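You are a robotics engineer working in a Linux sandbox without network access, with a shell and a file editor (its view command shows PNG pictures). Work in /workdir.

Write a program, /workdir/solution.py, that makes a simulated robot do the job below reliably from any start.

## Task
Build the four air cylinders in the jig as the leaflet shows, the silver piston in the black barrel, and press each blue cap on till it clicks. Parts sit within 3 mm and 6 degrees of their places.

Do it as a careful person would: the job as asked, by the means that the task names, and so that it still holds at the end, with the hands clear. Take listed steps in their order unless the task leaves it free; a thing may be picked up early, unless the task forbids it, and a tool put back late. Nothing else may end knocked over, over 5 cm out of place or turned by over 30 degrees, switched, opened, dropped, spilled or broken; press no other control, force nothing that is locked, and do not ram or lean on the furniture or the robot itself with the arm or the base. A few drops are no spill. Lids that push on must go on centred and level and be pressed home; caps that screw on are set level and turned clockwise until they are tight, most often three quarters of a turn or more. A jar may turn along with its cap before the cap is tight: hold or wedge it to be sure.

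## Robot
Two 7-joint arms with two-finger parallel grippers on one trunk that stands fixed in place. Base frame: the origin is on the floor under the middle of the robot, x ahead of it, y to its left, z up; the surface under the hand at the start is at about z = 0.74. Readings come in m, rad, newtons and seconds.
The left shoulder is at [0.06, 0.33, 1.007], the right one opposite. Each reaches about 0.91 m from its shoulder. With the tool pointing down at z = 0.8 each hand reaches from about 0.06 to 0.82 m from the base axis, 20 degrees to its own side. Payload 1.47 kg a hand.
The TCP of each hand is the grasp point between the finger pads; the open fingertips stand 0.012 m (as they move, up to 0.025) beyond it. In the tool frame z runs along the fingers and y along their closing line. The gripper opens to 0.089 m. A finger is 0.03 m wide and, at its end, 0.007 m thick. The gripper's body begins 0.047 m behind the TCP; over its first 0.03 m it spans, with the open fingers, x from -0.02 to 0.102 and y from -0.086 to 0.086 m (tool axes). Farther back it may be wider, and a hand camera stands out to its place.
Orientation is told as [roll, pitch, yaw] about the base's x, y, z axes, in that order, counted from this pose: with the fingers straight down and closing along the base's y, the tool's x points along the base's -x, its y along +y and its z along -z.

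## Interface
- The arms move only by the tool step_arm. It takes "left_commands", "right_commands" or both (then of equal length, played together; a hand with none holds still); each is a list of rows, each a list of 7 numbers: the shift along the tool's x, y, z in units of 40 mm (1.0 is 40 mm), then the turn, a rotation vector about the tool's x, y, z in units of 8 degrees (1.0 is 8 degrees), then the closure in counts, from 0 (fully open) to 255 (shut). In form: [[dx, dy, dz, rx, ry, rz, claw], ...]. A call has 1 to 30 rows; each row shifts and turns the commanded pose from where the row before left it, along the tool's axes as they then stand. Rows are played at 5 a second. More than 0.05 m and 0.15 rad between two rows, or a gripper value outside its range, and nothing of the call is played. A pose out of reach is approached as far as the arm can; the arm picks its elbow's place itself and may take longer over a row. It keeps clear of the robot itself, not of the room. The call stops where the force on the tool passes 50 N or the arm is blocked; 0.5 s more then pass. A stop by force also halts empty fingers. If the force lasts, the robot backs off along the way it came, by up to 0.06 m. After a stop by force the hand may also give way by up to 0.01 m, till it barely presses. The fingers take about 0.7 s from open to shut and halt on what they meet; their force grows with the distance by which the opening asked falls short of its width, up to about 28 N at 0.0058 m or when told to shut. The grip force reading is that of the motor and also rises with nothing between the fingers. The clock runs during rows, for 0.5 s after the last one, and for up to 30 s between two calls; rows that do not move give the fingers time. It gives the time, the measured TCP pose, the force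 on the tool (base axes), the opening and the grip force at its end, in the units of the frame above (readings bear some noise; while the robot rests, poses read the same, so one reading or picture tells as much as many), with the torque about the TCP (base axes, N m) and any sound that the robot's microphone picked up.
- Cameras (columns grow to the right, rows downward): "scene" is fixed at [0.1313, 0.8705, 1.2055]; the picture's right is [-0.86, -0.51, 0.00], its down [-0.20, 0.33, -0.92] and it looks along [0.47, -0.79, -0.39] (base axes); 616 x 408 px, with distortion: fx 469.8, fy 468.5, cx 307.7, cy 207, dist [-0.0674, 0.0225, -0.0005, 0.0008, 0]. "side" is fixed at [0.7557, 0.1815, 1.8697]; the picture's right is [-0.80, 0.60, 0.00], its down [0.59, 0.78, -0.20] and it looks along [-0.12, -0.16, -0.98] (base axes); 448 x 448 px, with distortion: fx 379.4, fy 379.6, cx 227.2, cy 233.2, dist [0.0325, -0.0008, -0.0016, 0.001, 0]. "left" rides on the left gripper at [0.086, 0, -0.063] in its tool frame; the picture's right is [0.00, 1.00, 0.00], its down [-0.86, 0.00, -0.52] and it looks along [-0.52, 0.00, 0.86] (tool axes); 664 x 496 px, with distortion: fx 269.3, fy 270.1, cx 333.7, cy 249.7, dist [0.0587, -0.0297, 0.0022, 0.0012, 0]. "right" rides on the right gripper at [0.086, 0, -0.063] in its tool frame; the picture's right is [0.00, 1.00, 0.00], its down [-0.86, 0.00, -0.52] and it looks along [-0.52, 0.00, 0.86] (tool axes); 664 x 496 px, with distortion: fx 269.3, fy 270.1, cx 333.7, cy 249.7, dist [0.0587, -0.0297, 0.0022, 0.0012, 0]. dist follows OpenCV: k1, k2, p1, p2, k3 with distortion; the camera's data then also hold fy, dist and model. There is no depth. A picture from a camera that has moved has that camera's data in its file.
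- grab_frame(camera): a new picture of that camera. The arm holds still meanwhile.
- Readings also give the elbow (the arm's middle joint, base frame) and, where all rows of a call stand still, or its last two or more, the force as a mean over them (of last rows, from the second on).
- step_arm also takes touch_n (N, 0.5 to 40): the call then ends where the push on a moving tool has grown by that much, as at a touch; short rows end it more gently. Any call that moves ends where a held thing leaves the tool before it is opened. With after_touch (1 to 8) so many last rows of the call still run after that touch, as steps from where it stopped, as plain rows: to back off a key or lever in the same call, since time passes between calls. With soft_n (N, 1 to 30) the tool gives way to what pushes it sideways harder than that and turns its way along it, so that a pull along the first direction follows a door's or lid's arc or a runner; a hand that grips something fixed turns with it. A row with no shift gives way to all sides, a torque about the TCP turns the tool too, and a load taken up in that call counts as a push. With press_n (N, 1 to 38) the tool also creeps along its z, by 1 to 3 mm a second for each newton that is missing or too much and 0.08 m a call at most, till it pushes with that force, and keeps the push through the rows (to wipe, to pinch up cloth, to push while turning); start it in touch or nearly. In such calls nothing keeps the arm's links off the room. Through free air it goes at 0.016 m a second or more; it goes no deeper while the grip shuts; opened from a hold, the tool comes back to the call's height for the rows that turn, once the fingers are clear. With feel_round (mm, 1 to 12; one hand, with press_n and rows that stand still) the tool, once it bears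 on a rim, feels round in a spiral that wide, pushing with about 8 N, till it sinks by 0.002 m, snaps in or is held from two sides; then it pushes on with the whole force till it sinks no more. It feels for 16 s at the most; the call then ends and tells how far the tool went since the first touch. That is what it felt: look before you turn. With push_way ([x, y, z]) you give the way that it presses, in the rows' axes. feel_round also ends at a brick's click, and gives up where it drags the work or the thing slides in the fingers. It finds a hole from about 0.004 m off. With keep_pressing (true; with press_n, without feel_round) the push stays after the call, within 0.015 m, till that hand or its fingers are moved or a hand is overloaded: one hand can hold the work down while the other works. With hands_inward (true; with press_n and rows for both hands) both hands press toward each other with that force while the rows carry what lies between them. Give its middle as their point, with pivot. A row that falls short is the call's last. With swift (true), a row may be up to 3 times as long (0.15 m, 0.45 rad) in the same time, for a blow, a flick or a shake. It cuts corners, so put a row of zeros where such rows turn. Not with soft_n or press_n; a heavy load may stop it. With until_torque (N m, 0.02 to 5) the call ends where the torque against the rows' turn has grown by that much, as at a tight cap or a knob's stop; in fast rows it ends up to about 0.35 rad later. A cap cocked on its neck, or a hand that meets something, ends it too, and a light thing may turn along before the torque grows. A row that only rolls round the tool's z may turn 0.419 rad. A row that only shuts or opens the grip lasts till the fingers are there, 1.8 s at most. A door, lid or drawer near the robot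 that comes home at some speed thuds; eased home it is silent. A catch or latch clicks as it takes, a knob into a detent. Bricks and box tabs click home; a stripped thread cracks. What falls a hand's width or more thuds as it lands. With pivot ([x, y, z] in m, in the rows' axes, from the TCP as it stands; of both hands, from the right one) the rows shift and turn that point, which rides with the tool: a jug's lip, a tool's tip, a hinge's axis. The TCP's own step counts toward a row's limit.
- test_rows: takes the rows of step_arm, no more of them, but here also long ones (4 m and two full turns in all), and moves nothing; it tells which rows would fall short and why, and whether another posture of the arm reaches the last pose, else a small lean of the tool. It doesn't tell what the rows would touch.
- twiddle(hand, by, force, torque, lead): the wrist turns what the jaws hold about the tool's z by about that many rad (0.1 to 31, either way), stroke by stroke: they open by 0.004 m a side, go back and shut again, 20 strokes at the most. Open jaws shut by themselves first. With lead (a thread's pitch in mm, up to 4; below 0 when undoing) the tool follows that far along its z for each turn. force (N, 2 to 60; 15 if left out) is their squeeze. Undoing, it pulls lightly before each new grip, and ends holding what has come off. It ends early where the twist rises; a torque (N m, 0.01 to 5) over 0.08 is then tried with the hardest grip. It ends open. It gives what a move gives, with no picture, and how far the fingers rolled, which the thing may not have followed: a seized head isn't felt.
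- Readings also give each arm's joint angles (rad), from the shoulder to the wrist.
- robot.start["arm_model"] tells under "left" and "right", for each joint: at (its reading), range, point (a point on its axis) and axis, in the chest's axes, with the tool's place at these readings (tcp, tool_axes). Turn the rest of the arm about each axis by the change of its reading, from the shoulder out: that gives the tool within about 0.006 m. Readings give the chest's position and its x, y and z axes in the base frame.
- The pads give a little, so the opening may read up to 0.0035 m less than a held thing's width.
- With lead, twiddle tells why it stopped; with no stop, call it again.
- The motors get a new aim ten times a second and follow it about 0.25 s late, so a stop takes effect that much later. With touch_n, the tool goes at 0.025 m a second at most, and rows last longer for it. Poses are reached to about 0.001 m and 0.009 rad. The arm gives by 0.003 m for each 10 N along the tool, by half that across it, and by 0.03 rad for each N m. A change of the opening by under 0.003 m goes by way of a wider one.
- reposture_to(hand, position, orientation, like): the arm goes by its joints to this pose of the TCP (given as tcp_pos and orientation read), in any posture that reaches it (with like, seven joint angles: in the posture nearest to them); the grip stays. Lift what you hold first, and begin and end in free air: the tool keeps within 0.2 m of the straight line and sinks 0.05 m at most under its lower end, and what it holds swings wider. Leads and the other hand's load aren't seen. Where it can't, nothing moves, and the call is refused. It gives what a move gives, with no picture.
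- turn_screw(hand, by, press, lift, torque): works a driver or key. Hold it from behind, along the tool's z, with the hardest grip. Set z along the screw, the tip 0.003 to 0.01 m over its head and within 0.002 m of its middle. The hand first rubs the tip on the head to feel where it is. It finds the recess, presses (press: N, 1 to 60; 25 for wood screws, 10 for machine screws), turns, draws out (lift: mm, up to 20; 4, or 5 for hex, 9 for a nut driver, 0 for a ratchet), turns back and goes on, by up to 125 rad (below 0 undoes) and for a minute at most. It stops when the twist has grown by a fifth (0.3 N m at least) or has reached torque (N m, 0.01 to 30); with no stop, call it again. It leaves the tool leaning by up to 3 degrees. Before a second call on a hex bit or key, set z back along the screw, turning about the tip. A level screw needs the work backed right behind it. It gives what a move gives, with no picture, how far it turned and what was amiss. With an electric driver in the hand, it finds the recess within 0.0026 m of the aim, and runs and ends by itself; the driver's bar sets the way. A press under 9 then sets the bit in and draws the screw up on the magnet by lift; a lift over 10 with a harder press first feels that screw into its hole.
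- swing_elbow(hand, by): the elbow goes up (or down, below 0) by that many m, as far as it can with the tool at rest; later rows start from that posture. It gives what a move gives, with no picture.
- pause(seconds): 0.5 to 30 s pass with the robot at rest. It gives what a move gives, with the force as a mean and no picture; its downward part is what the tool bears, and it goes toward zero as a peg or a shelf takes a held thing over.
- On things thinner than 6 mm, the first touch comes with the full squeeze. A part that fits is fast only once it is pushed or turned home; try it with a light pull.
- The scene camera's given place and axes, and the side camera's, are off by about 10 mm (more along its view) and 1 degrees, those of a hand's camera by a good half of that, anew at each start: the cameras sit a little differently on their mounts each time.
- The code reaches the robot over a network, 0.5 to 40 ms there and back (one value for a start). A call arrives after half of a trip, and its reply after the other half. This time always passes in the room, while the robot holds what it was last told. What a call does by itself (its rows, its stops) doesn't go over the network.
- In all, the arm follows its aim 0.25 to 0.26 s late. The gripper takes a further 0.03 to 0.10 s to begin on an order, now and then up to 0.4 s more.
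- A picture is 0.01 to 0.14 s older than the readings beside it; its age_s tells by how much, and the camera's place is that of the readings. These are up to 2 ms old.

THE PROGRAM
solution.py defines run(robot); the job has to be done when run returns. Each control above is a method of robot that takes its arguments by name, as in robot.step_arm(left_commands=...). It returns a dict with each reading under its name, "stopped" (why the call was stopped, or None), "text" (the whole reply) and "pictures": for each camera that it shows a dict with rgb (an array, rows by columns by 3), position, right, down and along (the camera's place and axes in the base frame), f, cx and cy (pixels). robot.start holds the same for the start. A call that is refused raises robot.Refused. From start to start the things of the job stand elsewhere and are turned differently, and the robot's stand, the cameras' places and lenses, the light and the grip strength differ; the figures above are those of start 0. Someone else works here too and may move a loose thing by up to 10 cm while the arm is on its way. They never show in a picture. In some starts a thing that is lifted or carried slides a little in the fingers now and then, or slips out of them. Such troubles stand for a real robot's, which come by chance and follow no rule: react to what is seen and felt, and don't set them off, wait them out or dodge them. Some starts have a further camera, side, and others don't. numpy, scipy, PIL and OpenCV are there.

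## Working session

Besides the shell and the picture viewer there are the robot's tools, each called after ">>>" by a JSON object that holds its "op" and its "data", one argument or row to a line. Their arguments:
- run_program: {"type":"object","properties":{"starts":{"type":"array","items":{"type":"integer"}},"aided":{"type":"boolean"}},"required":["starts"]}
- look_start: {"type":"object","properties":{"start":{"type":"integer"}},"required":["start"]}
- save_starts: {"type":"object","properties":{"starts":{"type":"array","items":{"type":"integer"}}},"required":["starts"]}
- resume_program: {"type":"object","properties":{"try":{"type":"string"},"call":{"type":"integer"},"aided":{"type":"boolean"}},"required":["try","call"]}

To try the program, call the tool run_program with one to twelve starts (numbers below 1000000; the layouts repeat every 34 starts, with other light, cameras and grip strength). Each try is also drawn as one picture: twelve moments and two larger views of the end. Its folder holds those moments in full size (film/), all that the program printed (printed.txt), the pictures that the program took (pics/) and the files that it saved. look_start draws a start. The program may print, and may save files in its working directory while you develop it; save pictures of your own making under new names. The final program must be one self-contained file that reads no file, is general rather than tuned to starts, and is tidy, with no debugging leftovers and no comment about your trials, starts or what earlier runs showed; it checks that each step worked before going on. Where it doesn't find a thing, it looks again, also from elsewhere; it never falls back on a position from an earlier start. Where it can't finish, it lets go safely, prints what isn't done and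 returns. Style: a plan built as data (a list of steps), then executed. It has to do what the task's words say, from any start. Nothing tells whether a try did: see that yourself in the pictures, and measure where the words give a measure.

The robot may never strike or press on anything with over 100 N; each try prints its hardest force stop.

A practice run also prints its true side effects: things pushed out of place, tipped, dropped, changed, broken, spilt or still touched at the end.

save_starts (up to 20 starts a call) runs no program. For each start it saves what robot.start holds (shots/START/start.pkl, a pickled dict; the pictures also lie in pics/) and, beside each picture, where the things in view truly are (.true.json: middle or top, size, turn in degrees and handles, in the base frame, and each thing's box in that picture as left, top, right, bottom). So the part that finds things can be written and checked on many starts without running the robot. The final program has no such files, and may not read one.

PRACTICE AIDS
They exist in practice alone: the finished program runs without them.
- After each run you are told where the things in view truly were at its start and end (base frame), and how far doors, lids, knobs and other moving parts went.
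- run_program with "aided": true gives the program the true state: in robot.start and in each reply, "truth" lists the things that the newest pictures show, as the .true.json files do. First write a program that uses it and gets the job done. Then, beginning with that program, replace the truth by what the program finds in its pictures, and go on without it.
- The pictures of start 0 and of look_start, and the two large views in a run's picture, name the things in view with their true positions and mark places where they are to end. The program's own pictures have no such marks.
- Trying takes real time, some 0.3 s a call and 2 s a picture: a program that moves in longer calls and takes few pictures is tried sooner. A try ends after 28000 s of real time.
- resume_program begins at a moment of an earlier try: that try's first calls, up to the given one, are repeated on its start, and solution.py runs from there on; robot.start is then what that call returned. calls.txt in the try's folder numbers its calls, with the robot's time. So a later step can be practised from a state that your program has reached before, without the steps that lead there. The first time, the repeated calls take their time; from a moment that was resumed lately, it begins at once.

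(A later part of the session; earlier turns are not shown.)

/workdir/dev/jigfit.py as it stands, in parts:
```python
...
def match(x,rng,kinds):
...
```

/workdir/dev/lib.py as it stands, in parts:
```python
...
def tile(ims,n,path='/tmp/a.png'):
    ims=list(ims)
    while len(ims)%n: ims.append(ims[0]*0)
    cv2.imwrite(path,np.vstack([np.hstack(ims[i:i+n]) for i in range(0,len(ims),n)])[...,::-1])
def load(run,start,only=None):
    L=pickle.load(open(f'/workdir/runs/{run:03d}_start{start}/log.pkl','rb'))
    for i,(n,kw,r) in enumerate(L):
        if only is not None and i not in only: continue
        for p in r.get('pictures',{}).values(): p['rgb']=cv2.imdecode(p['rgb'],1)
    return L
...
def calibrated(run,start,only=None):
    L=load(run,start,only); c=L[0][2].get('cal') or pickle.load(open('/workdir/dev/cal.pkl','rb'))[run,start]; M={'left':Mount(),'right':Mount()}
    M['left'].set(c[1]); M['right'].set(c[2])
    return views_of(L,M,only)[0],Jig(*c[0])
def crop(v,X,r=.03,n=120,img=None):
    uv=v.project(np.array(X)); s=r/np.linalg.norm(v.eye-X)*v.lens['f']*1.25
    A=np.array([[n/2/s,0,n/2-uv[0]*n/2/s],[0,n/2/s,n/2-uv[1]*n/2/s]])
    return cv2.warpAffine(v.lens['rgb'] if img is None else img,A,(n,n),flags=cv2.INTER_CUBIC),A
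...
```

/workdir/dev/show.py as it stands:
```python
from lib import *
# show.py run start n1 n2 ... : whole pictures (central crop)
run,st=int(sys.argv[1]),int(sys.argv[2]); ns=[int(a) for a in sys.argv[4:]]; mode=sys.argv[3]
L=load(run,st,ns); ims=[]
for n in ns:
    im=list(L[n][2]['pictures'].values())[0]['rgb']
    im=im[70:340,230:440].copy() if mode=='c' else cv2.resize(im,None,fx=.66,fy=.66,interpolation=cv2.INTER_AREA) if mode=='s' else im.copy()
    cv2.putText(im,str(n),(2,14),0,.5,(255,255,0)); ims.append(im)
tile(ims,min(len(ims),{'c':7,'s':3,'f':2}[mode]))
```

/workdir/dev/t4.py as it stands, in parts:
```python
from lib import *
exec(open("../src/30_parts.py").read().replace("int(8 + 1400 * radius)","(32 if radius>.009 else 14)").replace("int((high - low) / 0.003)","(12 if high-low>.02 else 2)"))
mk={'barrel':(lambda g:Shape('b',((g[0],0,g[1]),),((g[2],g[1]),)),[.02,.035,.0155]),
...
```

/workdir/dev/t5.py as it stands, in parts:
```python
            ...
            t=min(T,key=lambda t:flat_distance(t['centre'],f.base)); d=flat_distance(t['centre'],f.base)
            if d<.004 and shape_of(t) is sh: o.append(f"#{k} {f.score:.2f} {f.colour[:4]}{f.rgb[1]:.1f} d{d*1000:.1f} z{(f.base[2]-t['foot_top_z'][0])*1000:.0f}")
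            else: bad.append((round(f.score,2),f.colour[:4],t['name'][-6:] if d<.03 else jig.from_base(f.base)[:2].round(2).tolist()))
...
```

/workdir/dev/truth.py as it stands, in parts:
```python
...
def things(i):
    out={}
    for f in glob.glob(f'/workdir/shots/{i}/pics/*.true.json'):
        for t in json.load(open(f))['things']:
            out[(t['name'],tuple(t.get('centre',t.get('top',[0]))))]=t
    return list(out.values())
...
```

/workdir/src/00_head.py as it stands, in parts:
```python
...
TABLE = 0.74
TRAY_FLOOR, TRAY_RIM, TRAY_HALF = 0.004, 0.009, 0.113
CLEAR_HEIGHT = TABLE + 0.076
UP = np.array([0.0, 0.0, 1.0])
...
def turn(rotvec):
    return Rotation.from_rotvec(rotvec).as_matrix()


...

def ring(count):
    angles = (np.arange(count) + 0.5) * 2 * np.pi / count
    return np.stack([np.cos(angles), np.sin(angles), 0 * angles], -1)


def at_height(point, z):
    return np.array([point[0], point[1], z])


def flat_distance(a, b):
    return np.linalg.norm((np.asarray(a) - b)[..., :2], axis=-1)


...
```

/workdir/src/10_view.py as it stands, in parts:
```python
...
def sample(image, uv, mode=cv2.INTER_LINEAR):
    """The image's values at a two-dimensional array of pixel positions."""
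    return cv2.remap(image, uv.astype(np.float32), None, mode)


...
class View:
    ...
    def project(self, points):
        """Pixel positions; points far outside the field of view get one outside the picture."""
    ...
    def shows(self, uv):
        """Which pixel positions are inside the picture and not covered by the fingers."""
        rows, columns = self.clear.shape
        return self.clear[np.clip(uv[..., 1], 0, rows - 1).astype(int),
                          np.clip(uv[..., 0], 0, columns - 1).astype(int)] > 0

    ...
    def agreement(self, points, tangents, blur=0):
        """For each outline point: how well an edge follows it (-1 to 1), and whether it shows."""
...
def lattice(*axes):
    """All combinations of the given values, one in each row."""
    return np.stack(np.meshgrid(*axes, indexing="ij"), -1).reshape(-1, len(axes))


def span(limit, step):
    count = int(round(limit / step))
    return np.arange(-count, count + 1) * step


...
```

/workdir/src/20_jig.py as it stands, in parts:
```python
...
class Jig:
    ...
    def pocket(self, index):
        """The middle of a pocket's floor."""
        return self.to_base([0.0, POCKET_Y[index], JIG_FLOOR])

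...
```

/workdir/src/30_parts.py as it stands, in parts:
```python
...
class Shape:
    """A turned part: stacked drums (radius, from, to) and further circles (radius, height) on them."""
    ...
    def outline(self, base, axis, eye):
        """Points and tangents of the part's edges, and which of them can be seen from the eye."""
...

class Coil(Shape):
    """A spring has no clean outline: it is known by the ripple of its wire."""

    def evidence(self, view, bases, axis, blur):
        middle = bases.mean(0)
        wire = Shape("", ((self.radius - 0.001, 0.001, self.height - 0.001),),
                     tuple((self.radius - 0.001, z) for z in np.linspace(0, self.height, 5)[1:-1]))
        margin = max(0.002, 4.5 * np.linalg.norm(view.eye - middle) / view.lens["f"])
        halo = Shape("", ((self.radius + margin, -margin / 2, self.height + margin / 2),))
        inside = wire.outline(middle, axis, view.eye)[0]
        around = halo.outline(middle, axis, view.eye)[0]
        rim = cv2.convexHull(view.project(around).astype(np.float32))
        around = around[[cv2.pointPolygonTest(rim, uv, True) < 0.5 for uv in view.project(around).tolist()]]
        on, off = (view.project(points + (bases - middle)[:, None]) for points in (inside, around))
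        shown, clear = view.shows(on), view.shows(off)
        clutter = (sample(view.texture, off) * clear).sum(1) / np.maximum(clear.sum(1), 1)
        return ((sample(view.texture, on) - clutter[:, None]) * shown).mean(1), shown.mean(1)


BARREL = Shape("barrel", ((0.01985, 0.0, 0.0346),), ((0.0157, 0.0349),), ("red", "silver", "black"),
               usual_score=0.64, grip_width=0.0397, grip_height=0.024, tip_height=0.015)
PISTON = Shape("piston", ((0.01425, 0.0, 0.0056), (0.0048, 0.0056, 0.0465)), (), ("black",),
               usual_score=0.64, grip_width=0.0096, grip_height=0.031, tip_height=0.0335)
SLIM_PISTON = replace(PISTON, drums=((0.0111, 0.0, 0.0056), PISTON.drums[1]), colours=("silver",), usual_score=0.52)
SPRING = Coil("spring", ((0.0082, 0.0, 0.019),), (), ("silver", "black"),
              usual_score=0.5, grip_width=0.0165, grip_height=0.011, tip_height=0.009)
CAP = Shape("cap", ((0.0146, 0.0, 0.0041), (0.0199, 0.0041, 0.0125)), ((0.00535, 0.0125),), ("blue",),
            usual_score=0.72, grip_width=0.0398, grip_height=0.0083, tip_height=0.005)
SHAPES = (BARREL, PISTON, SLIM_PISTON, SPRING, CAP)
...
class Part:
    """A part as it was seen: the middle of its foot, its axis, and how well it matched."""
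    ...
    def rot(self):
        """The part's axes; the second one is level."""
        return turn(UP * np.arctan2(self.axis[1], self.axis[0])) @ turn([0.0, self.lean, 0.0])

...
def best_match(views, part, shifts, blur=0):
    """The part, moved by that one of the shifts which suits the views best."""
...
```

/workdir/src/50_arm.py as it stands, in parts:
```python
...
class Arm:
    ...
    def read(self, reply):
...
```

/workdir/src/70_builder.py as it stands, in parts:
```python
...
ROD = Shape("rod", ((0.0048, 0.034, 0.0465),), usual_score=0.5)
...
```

View /tmp/a.png

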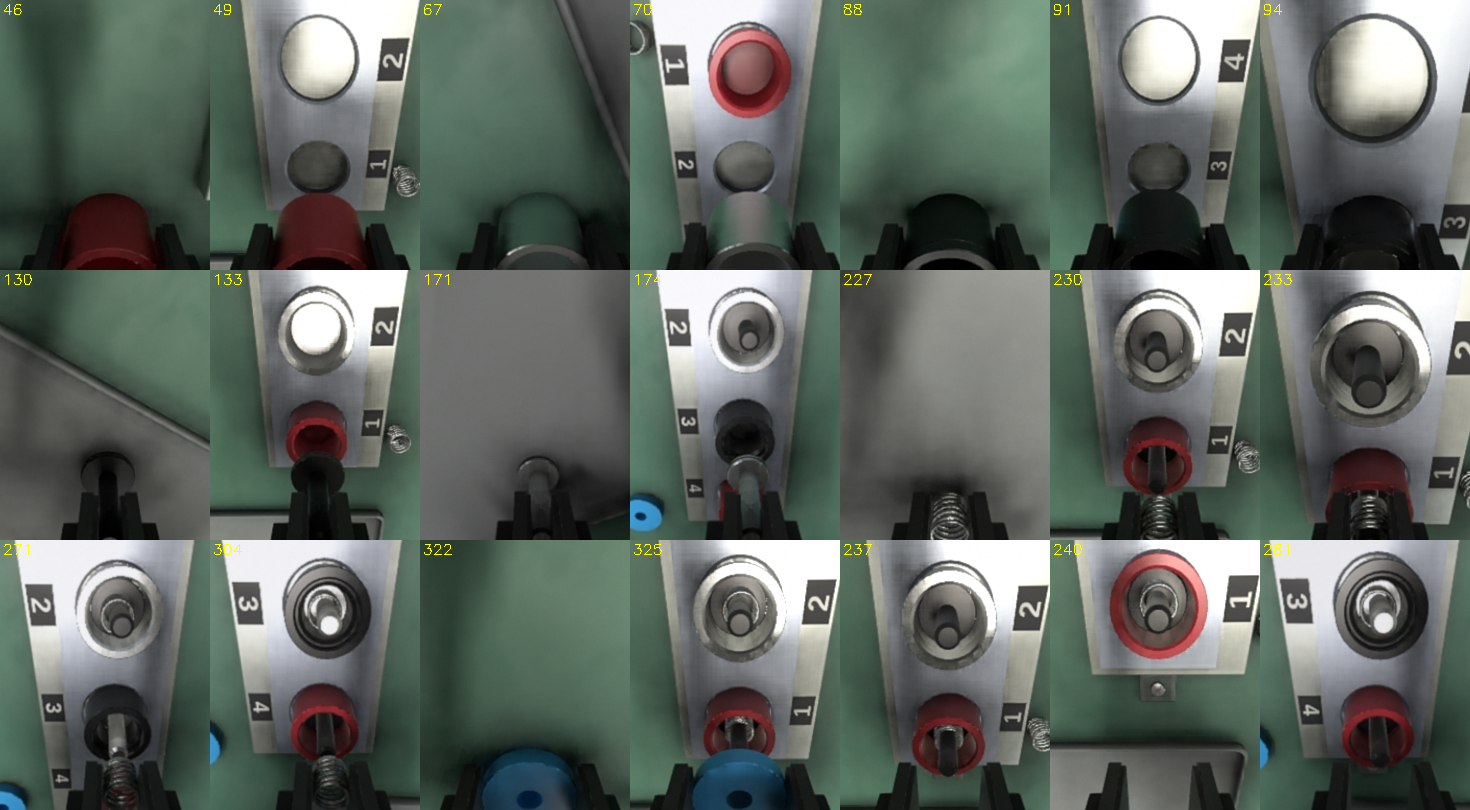

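```bash
cd /workdir/dev && sed -i 's/im\[70:340,230:440\]/im[170:440,230:440]/' show.py && grep -A9 "spring in pocket 4" ../runs/007_start12/printed.txt | cut -c1-150; grep -h "in hand" ../runs/007_start1*/printed.txt | awk '$4<0.8'; python3 show.py 7 1 c 258 262 265 268 287 290 293 && cp /tmp/a.png /tmp/b.png; python3 show.py 7 0 c 84 88 91 94 171 174 177;  cp /tmp/a.png /tmp/c.png; python3 - <<'E'
import pickle
L=pickle.load(open(f'/workdir/runs/007_start12/log.pkl','rb'))
print([i for i in range(278,312) if L[i][0]=='grab_frame'])
E
```

```text
spring in pocket 4 344.0
 hover 281 left silver spring silver [0.55 0.53 0.48] 0.99 [-1.5  0.5  0. ] tilt 0.375 cost 6.7
  gripped [ 0.4 -0.6 -1.1] [-0.6 -1.  -2. ] 0.0166 [-1.  -1.3  4.4]
  in hand 288 0.95 [-2. -0. -0.] 0.0166
  set down [-0.3 -1.1 -4. ]
 hover 294 left silver spring black [0.44 0.45 0.37] 0.91 [0.5 0.5 0. ] tilt 0.0 cost 0.4
  gripped [-0.   0.2  0.7] [-0.2 -0.2  0.6] 0.0162 [ 0.3 -0.8  0.9]
  in hand 301 0.82 [0.5  1.75 0.  ] 0.0162
  above [-0.2  0.3 32.5]
  down 303 False [ 0.2 -0.1 -0.3] [ 0.1 -0.7  0.2] False
  in hand 185 0.64 [-0.25 -0.75 -0.  ] 0.0101
  in hand 265 0.54 [-4.  -0.5  0. ] 0.0386
  in hand 205 0.76 [ 0.25 -0.5  -0.  ] 0.0096
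  in hand 247 0.7 [ 4.  -0.5  0. ] 0.0169
  in hand 267 0.66 [ 4. -2.  0.] 0.0169
[281, 285, 288, 294, 298, 301, 304, 308, 311]
```

```bash
cd /workdir/dev && python3 show.py 7 12 c 281 285 288 244 247 264 267; python3 -c "
import cv2,numpy as np
cv2.imwrite('/tmp/a.png',np.vstack([cv2.imread(f'/tmp/{c}.png') for c in 'bca']))"
```

```text
(no output)
```

View /tmp/a.png

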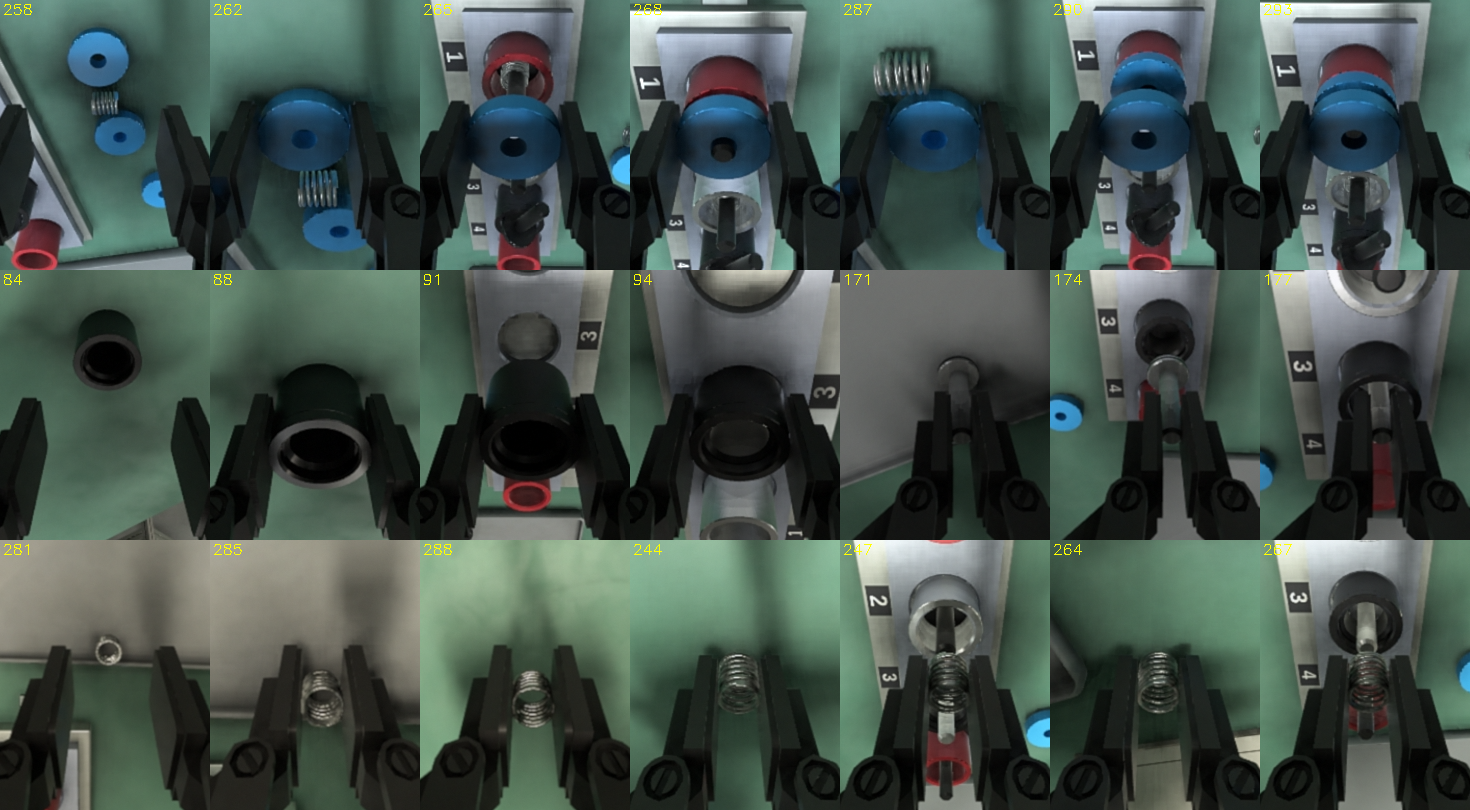

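```bash
cd /workdir && ls src dev runs && cd dev && cat > e1.py <<'E'
from lib import *
import re
def pairs(run,st):
    L=load(run,st,[]); out=[]
    for i,(n,kw,r) in enumerate(L):
        if 'held' in r:
            j=max(k for k in range(i) if L[k][0]=='grab_frame'); out.append((j,i,r['held']))
    return out
def slide(before,now,part):
    mask=np.zeros(now.clear.shape,np.uint8)
    for radius,low,high in part.shape.drums:
        pts=part.base+np.vstack([radius*ring(24)+UP*z for z in (low,high)])@part.rot.T
        cv2.fillConvexPoly(mask,cv2.convexHull(now.project(pts).round().astype(np.int32)),1)
    mask=cv2.dilate(mask,np.ones((3,3)))&cv2.erode(now.clear,np.ones((3,3)))
    x,y,w,h=cv2.boundingRect(mask); R=12
    T=(before.edges[0]*mask[...,None])[y:y+h,x:x+w]
    r=cv2.matchTemplate(now.edges[0][y-R:y+h+R,x-2:x+w+2],T,cv2.TM_CCORR)/np.sqrt((T**2).sum()*((now.edges[0]*mask[...,None])**2).sum())
    i,j=np.unravel_index(r.argmax(),r.shape)
    return i-R,j-2,round(float(r.max()),2),round(float(r[R,2]),2)
if __name__=='__main__':
  for run,st in eval(sys.argv[1]):
    o=[]
    for j,i,(b,a,s) in pairs(run,st):
        V,_=calibrated(run,st,[j,i]); o.append(f"{i}:{'BPpSC'[s]} %d %d %.2f %.2f"%slide(*V,Part(SHAPES[s],b,a)))
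    print(st,' | '.join(o))
E
python3 e1.py "[(7,0),(7,1),(7,12)]"
```

```text
dev:
base.py
build.sh
cal.pkl
jigfit.py
jigs.pkl
lib.py
rec.py
show.py
snd.py
t1.py
t2.py
t3.py
t4.py
t5.py
t6.py
t7.py
t8.py
t9.py
tail.py
tail_collect.py
truth.py
v0.py

runs:
003_start0
004_start0
005_start0
006_start1
006_start12
006_start16
006_start21
007_start0
007_start1
007_start12

src:
00_head.py
10_view.py
20_jig.py
25_leaflet.py
30_parts.py
40_bench.py
50_arm.py
60_grasp.py
70_builder.py
90_run.py
0 49:B 0 0 0.76 0.76 | 70:B -1 0 0.57 0.53 | 91:B -7 0 0.43 0.21 | 112:B 0 0 0.71 0.71 | 133:P 0 0 0.49 0.49 | 154:P 0 0 0.49 0.49 | 174:p 0 0 0.63 0.63 | 195:P 0 0 0.49 0.49 | 209:P 0 0 0.52 0.52 | 230:S 5 -1 0.35 0.24 | 250:S 0 0 0.37 0.37 | 271:S 0 0 0.38 0.38 | 291:S 0 0 0.34 0.34 | 304:S 0 0 0.34 0.34 | 325:C 0 0 0.56 0.56 | 350:C 0 0 0.67 0.67 | 380:C 0 0 0.53 0.53 | 412:C 0 -1 0.65 0.64 | 425:C 0 0 0.62 0.62
1 49:B 0 0 0.65 0.65 | 70:B 0 0 0.52 0.52 | 90:B 0 0 0.59 0.59 | 110:B 0 0 0.66 0.66 | 130:P 0 0 0.54 0.54 | 150:P 0 0 0.33 0.33 | 164:P 0 0 0.63 0.63 | 185:p 0 0 0.47 0.47 | 205:S -2 -2 0.26 0.23 | 225:S 0 0 0.24 0.24 | 245:S -1 -1 0.24 0.23 | 265:C 7 -1 0.60 0.18 | 290:C 0 0 0.63 0.63 | 320:C 0 0 0.59 0.59 | 350:C 0 0 0.52 0.52
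12 50:B 0 0 0.71 0.71 | 70:B 0 0 0.58 0.58 | 90:B 0 0 0.64 0.64 | 111:B 0 0 0.79 0.79 | 124:B 0 0 0.65 0.65 | 144:P 1 0 0.53 0.51 | 164:P 0 0 0.50 0.50 | 185:p 0 0 0.46 0.46 | 205:P 0 0 0.50 0.50 | 226:S 0 0 0.46 0.46 | 247:S -1 -1 0.31 0.26 | 267:S 0 0 0.29 0.29 | 288:S 0 0 0.25 0.25 | 301:S 0 0 0.32 0.32 | 321:C 0 0 0.55 0.55 | 352:C 0 0 0.49 0.49 | 382:C 0 0 0.67 0.67 | 412:C 0 0 0.43 0.43 | 426:C 0 0 0.62 0.62
```

```bash
cd /workdir/dev && cat > e2.py <<'E'
from lib import *
import re
class Coil2(Shape):
    def evidence(self, view, bases, axis, blur):
        rot=Part(self,bases[0],axis).rot
        P=np.vstack([ring(20)*RR+UP*z for z in np.linspace(ZZ,.019-ZZ,7)])@rot.T; T=np.tile(np.cross(UP,ring(20)),(7,1))@rot.T
        a,s=view.agreement(P+bases[:,None],T,BL)
        return (a*s).mean(1),s.mean(1)
S2=Coil2('spring',SPRING.drums)
cases=[]
for run,st in [(7,0),(7,1),(7,12)]:
    txt=open(f'../runs/{run:03d}_start{st}/printed.txt').read()
    ns=[int(m) for m in re.findall(r'hover (\d+) \w+ \w+ spring',txt)]
    V,jig=calibrated(run,st,ns)
    for v in V:
        t=min((t for t in things(st) if 'spring' in t['name']),key=lambda t:flat_distance(t['centre'],v.tool_pos))
        if flat_distance(t['centre'],v.tool_pos)<.02: cases.append((v,at_height(t['centre'],t['foot_top_z'][0])))
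from e1 import pairs
inh=[]
for run,st in [(7,0),(7,1),(7,12)]:
    for j,i,(b,a,s) in pairs(run,st):
        if s==3:
            V,_=calibrated(run,st,[j,i]); l=(b-V[1].tool_pos)@V[1].tool_axes; la=a@V[1].tool_axes
            inh.append([(v,v.tool_pos+v.tool_axes@l,v.tool_axes@la) for v in V])
sh=lattice(span(.004,.00025),span(.004,.00025),[0])
def ev(S,name):
    F=[best_match([v],Part(S,b,UP),sh) for v,b in cases]
    E=np.array([(f.base-b)@v.tool_axes for f,(v,b) in zip(F,cases)])*1000
    print(name,'x',E[:,0].round(1),'rms',np.sqrt((E**2).mean(0))[:2].round(2),'sc',np.array([f.score for f in F]).round(2)[[0,3,6,9]])
    o=[[ (best_match([v],Part(S,b,a),lattice(span(.007,.0005),[0],[0])@v.tool_axes.T).base-b)@v.tool_axes[:,0]*1000 for v,b,a in p] for p in inh]
    print('     inhand',np.array(o).T.round(1).tolist())
ev(SPRING,'old')
for RR,ZZ,BL in [(.0075,.001,1.5),(.0075,.001,2.5),(.0082,0,1.5),(.0075,.001,.8),(.0082,.001,.8)]: ev(S2,(RR,ZZ,BL))
tile([crop(v,b+.01*UP,.02,130)[0] for v,b in cases],11)
E
python3 e2.py
```

```text
old x [-0.9 -1.3 -0.7  0.2 -0.2 -0.7 -0.2 -0.1 -2.1  0.3 -0.7] rms [0.9  0.42] sc [1.14 0.84 1.07 0.84]
     inhand [[0.0, 0.5, 0.5, 0.0, 0.5, 3.0, 1.0, -3.5, 0.5, 1.5, -1.0, -1.5, 0.0], [-1.5, 3.5, 6.0, -0.5, 3.5, -2.5, 3.5, 0.5, 1.5, 4.5, 3.0, -2.0, 0.0]]
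(0.0075, 0.001, 1.5) x [ 5.1  4.  -3.4 -3.9 -2.1 -4.  -3.7 -4.1 -2.  -3.1 -2.3] rms [3.54 0.59] sc [0.23 0.25 0.21 0.24]
     inhand [[-2.0, -4.5, -1.0, -1.5, -0.5, 3.0, 2.0, -2.0, -2.0, 1.0, -3.5, -7.0, 0.0], [-6.0, 0.0, 0.5, 2.0, 0.5, -4.0, -0.5, -2.5, -0.5, 1.0, -1.0, 0.0, 0.0]]
(0.0075, 0.001, 2.5) x [ 5.1  3.9 -3.9 -3.4 -2.2 -3.2 -3.7 -3.8 -3.4 -3.6 -2.1] rms [3.57 0.61] sc [0.21 0.2  0.17 0.21]
     inhand [[-2.0, -1.5, -1.5, -1.5, -0.5, 1.5, 2.0, -2.0, 0.0, 1.0, -3.5, -7.0, 1.0], [-7.0, -0.5, -1.0, 2.0, 0.5, -1.5, -1.0, -2.5, -1.5, 1.0, -1.0, -4.0, -1.0]]
(0.0082, 0, 1.5) x [ 4.8 -0.4 -1.3 -1.9 -1.9 -1.7 -2.5 -0.8 -1.4 -1.5 -2.3] rms [2.18 0.56] sc [0.24 0.23 0.18 0.25]
     inhand [[-0.5, 2.0, -0.5, -1.0, 0.5, 0.5, 0.5, -5.0, 1.0, 2.5, -0.5, -2.5, 1.0], [-7.0, 0.0, 1.0, -0.5, 1.0, 0.0, 0.5, -0.5, 0.5, -2.0, 0.0, -1.5, -2.5]]
(0.0075, 0.001, 0.8) x [ 5.   3.9 -3.6 -3.4 -1.8 -1.7 -2.2 -4.1 -1.9 -2.6 -2.6] rms [3.15 0.71] sc [0.24 0.27 0.23 0.26]
     inhand [[-5.0, -4.5, -1.0, -5.0, -7.0, 3.0, 1.5, -4.5, 3.5, 0.5, -3.5, -6.5, -5.0], [-5.0, 0.0, 0.5, 3.5, 0.5, -4.5, 0.5, -1.0, 0.0, 1.0, -1.0, 0.5, 0.0]]
(0.0082, 0.001, 0.8) x [ 4.8  3.9 -2.2 -2.9 -2.2 -4.  -2.7 -3.3 -2.  -2.5 -2.8] rms [3.16 0.52] sc [0.26 0.27 0.21 0.29]
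     inhand [[-2.5, -0.5, 0.5, -3.5, 0.0, 0.0, 0.5, -5.5, -1.5, 0.0, -3.0, -5.5, -1.0], [-4.5, 1.0, 1.0, -4.0, 1.5, -4.0, 1.0, -0.5, 1.0, 2.0, -1.0, -0.5, -3.0]]
```

View /tmp/a.png

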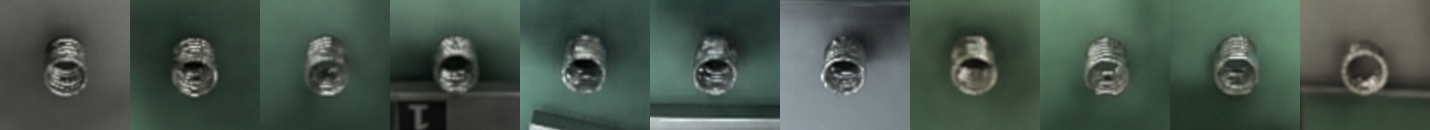

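```bash
cd /workdir/dev && python3 - <<'E'
s=open('e2.py').read()
a=s.index('class Coil2'); b=s.index('S2=')
s=s[:a]+'''class Coil2(Coil):
    def evidence(self, view, bases, axis, blur):
        e,sh=Coil.evidence(self,view,bases,axis,blur)
        rot=Part(self,bases[0],axis).rot
        uv=[view.project((ring(24)*r+UP*ZZ)@rot.T+bases[:,None]) for r in (RR-.002,RR,RR+.002)]
        i,o,u=(np.log(sample(view.rgb,p).mean(-1)+25) for p in uv)
        return e+BL*(np.clip(o-(i+u)/2,-.3,.3)*view.shows(uv[1])).mean(1),sh
'''+s[b:]
s=s.replace("[(.0075,.001,1.5),(.0075,.001,2.5),(.0082,0,1.5),(.0075,.001,.8),(.0082,.001,.8)]","[(.0075,.0185,.5),(.0075,.0185,1),(.0075,.018,1),(.0072,.018,1),(.0078,.018,1)]")
open('e2.py','w').write(s)
E
python3 e2.py
```

```text
old x [-0.9 -1.3 -0.7  0.2 -0.2 -0.7 -0.2 -0.1 -2.1  0.3 -0.7] rms [0.9  0.42] sc [1.14 0.84 1.07 0.84]
     inhand [[0.0, 0.5, 0.5, 0.0, 0.5, 3.0, 1.0, -3.5, 0.5, 1.5, -1.0, -1.5, 0.0], [-1.5, 3.5, 6.0, -0.5, 3.5, -2.5, 3.5, 0.5, 1.5, 4.5, 3.0, -2.0, 0.0]]
(0.0075, 0.0185, 0.5) x [-0.2 -0.1  0.5  1.   0.3  0.  -0.2  0.4  0.2  0.3 -0.5] rms [0.42 0.36] sc [0.66 0.53 0.67 0.53]
     inhand [[-0.5, 0.5, 0.5, 1.0, 1.5, 0.0, 1.0, -0.5, 0.0, 1.5, -0.5, -2.5, -0.5], [-0.5, 0.5, 4.0, 0.0, 1.5, -0.5, 1.0, 0.0, -0.5, 5.5, 3.0, -2.5, -0.5]]
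(0.0075, 0.0185, 1) x [-0.1 -0.1  0.5  1.2  0.3  0.  -0.2  0.4  0.2  0.3 -0.5] rms [0.47 0.36] sc [0.76 0.65 0.8  0.64]
     inhand [[-1.0, 1.0, 0.0, 1.0, 1.5, 0.0, 1.0, -0.5, 0.0, 1.5, -0.5, -2.5, -0.5], [0.0, 0.5, 4.0, 0.0, 1.5, -0.5, 1.0, 0.0, -0.5, 6.0, 3.0, -2.5, -1.0]]
(0.0075, 0.018, 1) x [-0.3 -0.3  0.2  1.   0.3  0.  -0.5  0.2  0.   0.1 -0.5] rms [0.41 0.37] sc [0.76 0.65 0.8  0.64]
     inhand [[-1.5, 0.5, 0.0, 1.0, 1.0, 0.0, 0.5, -1.0, 0.0, 1.0, -1.0, -2.5, -0.5], [-0.5, 0.0, 3.5, -0.5, 4.5, -1.0, 0.5, -0.5, -2.0, 5.5, 2.5, -2.5, -1.5]]
(0.0072, 0.018, 1) x [-0.3 -0.5  0.2  0.7  0.1  0.  -0.7  0.2 -0.2  0.3 -0.7] rms [0.45 0.37] sc [0.72 0.65 0.79 0.61]
     inhand [[-1.5, 0.5, 0.0, 0.5, 2.0, 0.0, 0.5, -1.0, -0.5, 1.5, -0.5, -1.5, -0.5], [-1.0, 4.0, 3.5, 0.0, 4.5, -1.0, 1.0, 0.0, -2.5, 5.0, 2.0, -1.5, -0.5]]
(0.0078, 0.018, 1) x [-0.3 -0.3  0.   1.2  0.6  0.  -0.2  0.4 -0.2  0.3 -0.5] rms [0.49 0.36] sc [0.76 0.64 0.79 0.64]
     inhand [[-1.5, 0.5, -0.5, 1.0, 1.0, 0.0, 0.5, -1.0, 0.0, 1.0, -1.0, -2.5, -0.5], [-0.5, 0.0, 3.5, -0.5, 4.5, -2.5, 0.5, -0.5, -1.0, 5.5, 3.0, -2.5, -1.0]]
```

```bash
cd /workdir && python3 - <<'E'
p='src/30_parts.py'
s=open(p).read()
a=s.index('class Coil'); b=s.index('BARREL = Shape')
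s=s[:a]+'''class Coil(Shape):
    """A spring has no clean outline: it is known by the ripple of its wire and its bright top turn."""

    def evidence(self, view, bases, axis, blur):
        middle = bases.mean(0)
        wire = Shape("", ((self.radius - 0.001, 0.001, self.height - 0.001),),
                     tuple((self.radius - 0.001, z) for z in np.linspace(0, self.height, 5)[1:-1]))
        margin = max(0.002, 4.5 * np.linalg.norm(view.eye - middle) / view.lens["f"])
        halo = Shape("", ((self.radius + margin, -margin / 2, self.height + margin / 2),))
        inside = wire.outline(middle, axis, view.eye)[0]
        around = halo.outline(middle, axis, view.eye)[0]
        rim = cv2.convexHull(view.project(around).astype(np.float32))
        around = around[[cv2.pointPolygonTest(rim, uv, True) < 0.5 for uv in view.project(around).tolist()]]
        on, off = (view.project(points + (bases - middle)[:, None]) for points in (inside, around))
        shown, clear = view.shows(on), view.shows(off)
        clutter = (sample(view.texture, off) * clear).sum(1) / np.maximum(clear.sum(1), 1)
        ripple = ((sample(view.texture, on) - clutter[:, None]) * shown).mean(1)
        return ripple + (self.top_turn(view, bases, axis) if axis[2] > 0.7 else 0.3 * ripple), shown.mean(1)

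    def top_turn(self, view, bases, axis):
        """How much brighter the top turn of the wire is than what lies to both sides of it."""
        uv = [view.project((ring(24) * (self.radius - 0.0007 + off) + UP * (self.height - 0.0008)) @ axes_along(axis).T
                           + bases[:, None]) for off in (-0.002, 0.0, 0.002)]
        inner, wire, outer = (np.log(sample(view.rgb, pixels).mean(-1) + 25) for pixels in uv)
        return (np.clip(wire - (inner + outer) / 2, -0.3, 0.3) * view.shows(uv[1])).mean(1)


'''+s[b:]
s=s.replace('''        """The part's axes; the second one is level."""
        return turn(UP * np.arctan2(self.axis[1], self.axis[0])) @ turn([0.0, self.lean, 0.0])''','''        return axes_along(self.axis)''')
s=s.replace("usual_score=0.5,","usual_score=0.62,")
open(p,'w').write(s)
p='src/00_head.py'
s=open(p).read()
s=s.replace('''def ring(''','''def axes_along(axis):
    """Axes whose third is the given one and whose second is level."""
    return turn(UP * np.arctan2(axis[1], axis[0])) @ turn([0.0, np.arccos(np.clip(axis[2], -1, 1)), 0.0])


def ring(''').replace("0.004, 0.009, 0.113","0.004, 0.012, 0.1135")
open(p,'w').write(s)
E
cd dev; cat > e3.py <<'E'
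from lib import *
import re
for run,st in eval(sys.argv[1]):
    txt=open(f'../runs/{run:03d}_start{st}/printed.txt').read(); step=None
    for line in txt.splitlines():
        m=re.match(r'(.*) in pocket (\d) [\d.]+$',line)
        if m: step=(m[1],int(m[2])-1)
        m=re.match(r'  placed (\d+)',line)
        if m:
            n=int(m[1]); V,jig=calibrated(run,st,[n-3,n]); f=jig.pocket(step[1]); sh=lattice(span(.002,.00025),span(.002,.00025),[0])
            o=[]
            for S,z in((BARREL,0),(ROD,.005),(CAP,.0312)):
                o.append([round(best_match(W,Part(S,f+z*UP,UP),sh).score,2) for W in (V[:1],V[1:],V)])
            sh=lattice(span(.003,.0005),span(.003,.0005),[0]); t=[SPRING.top_turn(v,f+.0108*UP+sh,UP) for v in V]
            rip=[sample(v.texture,v.project(f+.029*UP+.0078*ring(24))[None]).mean() for v in V]
            print(st,n,step[0].ljust(14),step[1],o,np.round([t[0].max(),t[1].max(),(t[0]+t[1]).max()],2),np.round(rip,2))
E
python3 e3.py "[(7,0),(7,12)]"
```

```text
0 59 red barrel     0 [[0.94, 0.89, 0.9], [0.07, 0.32, 0.19], [0.42, 0.39, 0.34]] [0.01 0.1  0.1 ] [0.01 0.  ]
0 80 silver barrel  1 [[0.86, 0.94, 0.87], [0.1, 0.26, 0.17], [0.33, 0.47, 0.38]] [0.01 0.12 0.11] [0.02 0.  ]
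0 101 black barrel   2 [[0.92, 1.09, 0.99], [0.13, 0.32, 0.18], [0.37, 0.5, 0.38]] [0.06 0.2  0.16] [0.02 0.09]
0 122 red barrel     3 [[0.89, 1.05, 0.98], [0.05, 0.21, 0.09], [0.44, 0.51, 0.44]] [0.01 0.1  0.11] [0.03 0.  ]
0 143 black piston   0 [[0.85, 0.95, 0.87], [0.98, 1.37, 1.18], [0.52, 0.44, 0.42]] [0.04 0.24 0.22] [0.22 0.21]
0 164 black piston   1 [[0.78, 0.93, 0.85], [1.08, 1.36, 1.14], [0.51, 0.58, 0.5]] [0.08 0.12 0.19] [0.17 0.12]
0 184 silver piston  2 [[0.8, 1.16, 0.99], [1.14, 1.13, 1.13], [0.55, 0.53, 0.5]] [0.12 0.22 0.24] [0.15 0.09]
0 219 black piston   3 [[0.89, 1.16, 1.03], [0.99, 1.22, 0.99], [0.59, 0.55, 0.5]] [0.05 0.12 0.13] [0.22 0.09]
0 240 spring         0 [[0.84, 1.14, 1.0], [0.94, 1.2, 1.02], [0.51, 0.62, 0.51]] [0.22 0.18 0.39] [0.33 0.45]
0 260 spring         1 [[0.76, 0.86, 0.79], [1.05, 1.25, 1.15], [0.34, 0.47, 0.39]] [0.15 0.19 0.34] [0.25 0.57]
0 281 spring         2 [[0.79, 1.1, 0.93], [1.16, 0.91, 1.01], [0.5, 0.59, 0.48]] [0.12 0.17 0.17] [0.25 0.46]
0 314 spring         3 [[0.87, 1.15, 1.03], [0.86, 1.12, 0.89], [0.57, 0.53, 0.49]] [0.21 0.2  0.4 ] [0.29 0.51]
0 370 blue cap       0 [[0.67, 0.17, 0.31], [0.04, 1.43, 0.8], [0.71, 0.37, 0.44]] [0.05 0.07 0.1 ] [0.14 0.11]
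0 400 blue cap       1 [[0.71, 0.32, 0.36], [1.03, 1.47, 1.26], [0.82, 0.9, 0.86]] [0.04 0.3  0.29] [0.02 0.2 ]
0 445 blue cap       2 [[0.71, 0.41, 0.52], [0.87, 1.04, 0.96], [0.7, 0.97, 0.87]] [0.02 0.07 0.08] [0.04 0.07]
12 60 red barrel     0 [[0.93, 1.11, 1.0], [0.05, 0.21, 0.09], [0.35, 0.3, 0.31]] [0.   0.11 0.1 ] [0.02 0.  ]
12 80 silver barrel  1 [[0.8, 0.8, 0.8], [0.18, 0.18, 0.15], [0.39, 0.19, 0.23]] [0.01 0.1  0.11] [0.01 0.  ]
12 100 black barrel   2 [[0.89, 1.22, 1.04], [0.15, 0.59, 0.3], [0.45, 0.4, 0.34]] [0.03 0.19 0.2 ] [0.02 0.  ]
12 134 red barrel     3 [[0.94, 1.2, 1.07], [-0.06, 0.39, 0.14], [0.45, 0.35, 0.33]] [0.01 0.11 0.12] [0.02 0.  ]
12 154 black piston   0 [[0.9, 1.18, 1.05], [1.02, 1.15, 1.07], [0.54, 0.55, 0.5]] [0.02 0.25 0.21] [0.19 0.22]
12 174 black piston   1 [[0.77, 0.79, 0.76], [1.26, 1.22, 1.23], [0.47, 0.46, 0.43]] [0.06 0.26 0.27] [0.13 0.03]
12 195 silver piston  2 [[0.79, 1.19, 1.01], [1.2, 0.98, 1.0], [0.49, 0.48, 0.38]] [0.13 0.17 0.18] [0.12 0.15]
12 215 black piston   3 [[0.93, 1.13, 1.04], [0.98, 1.43, 1.21], [0.55, 0.45, 0.46]] [0.04 0.27 0.25] [0.23 0.16]
12 236 spring         0 [[0.92, 1.18, 1.07], [0.92, 1.26, 1.05], [0.51, 0.52, 0.45]] [0.21 0.26 0.43] [0.28 0.38]
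12 257 spring         1 [[0.81, 0.88, 0.85], [1.14, 1.23, 1.11], [0.47, 0.52, 0.43]] [0.12 0.18 0.26] [0.24 0.46]
12 277 spring         2 [[0.87, 1.22, 1.05], [1.3, 1.1, 1.05], [0.43, 0.4, 0.36]] [0.11 0.18 0.19] [0.28 0.19]
12 311 spring         3 [[0.92, 1.17, 1.02], [0.87, 1.21, 0.96], [0.43, 0.55, 0.49]] [0.21 0.24 0.41] [0.24 0.32]
12 341 blue cap       0 [[0.7, 0.37, 0.41], [1.14, 1.58, 1.37], [0.86, 0.94, 0.9]] [0.03 0.3  0.29] [0.01 0.01]
12 372 blue cap       1 [[0.75, 0.22, 0.35], [0.9, 1.46, 1.21], [0.82, 0.97, 0.91]] [0.06 0.3  0.29] [0.03 0.19]
12 402 blue cap       2 [[0.67, 0.25, 0.34], [0.75, 1.35, 1.01], [0.87, 0.99, 0.93]] [0.06 0.15 0.15] [0.05 0.1 ]
```

```bash
cd /workdir/dev && cat > e4.py <<'E'
from lib import *
ims=[]
for off in (3,0):
  for ns in ([(0,143,0),(0,164,1),(0,184,2),(12,154,0),(12,174,1),(12,195,2),(1,140,0),(1,174,1)],[(0,240,0),(0,260,1),(0,281,2),(12,236,0),(12,257,1),(12,277,2),(1,215,0),(1,235,1)]):
    for st,n,k in ns:
        V,jig=calibrated(7,st,[n-off]); ims.append(crop(V[0],jig.pocket(k)+.03*UP,.02,160)[0])
tile(ims,8)
E
python3 e4.py
```

```text
(no output)
```

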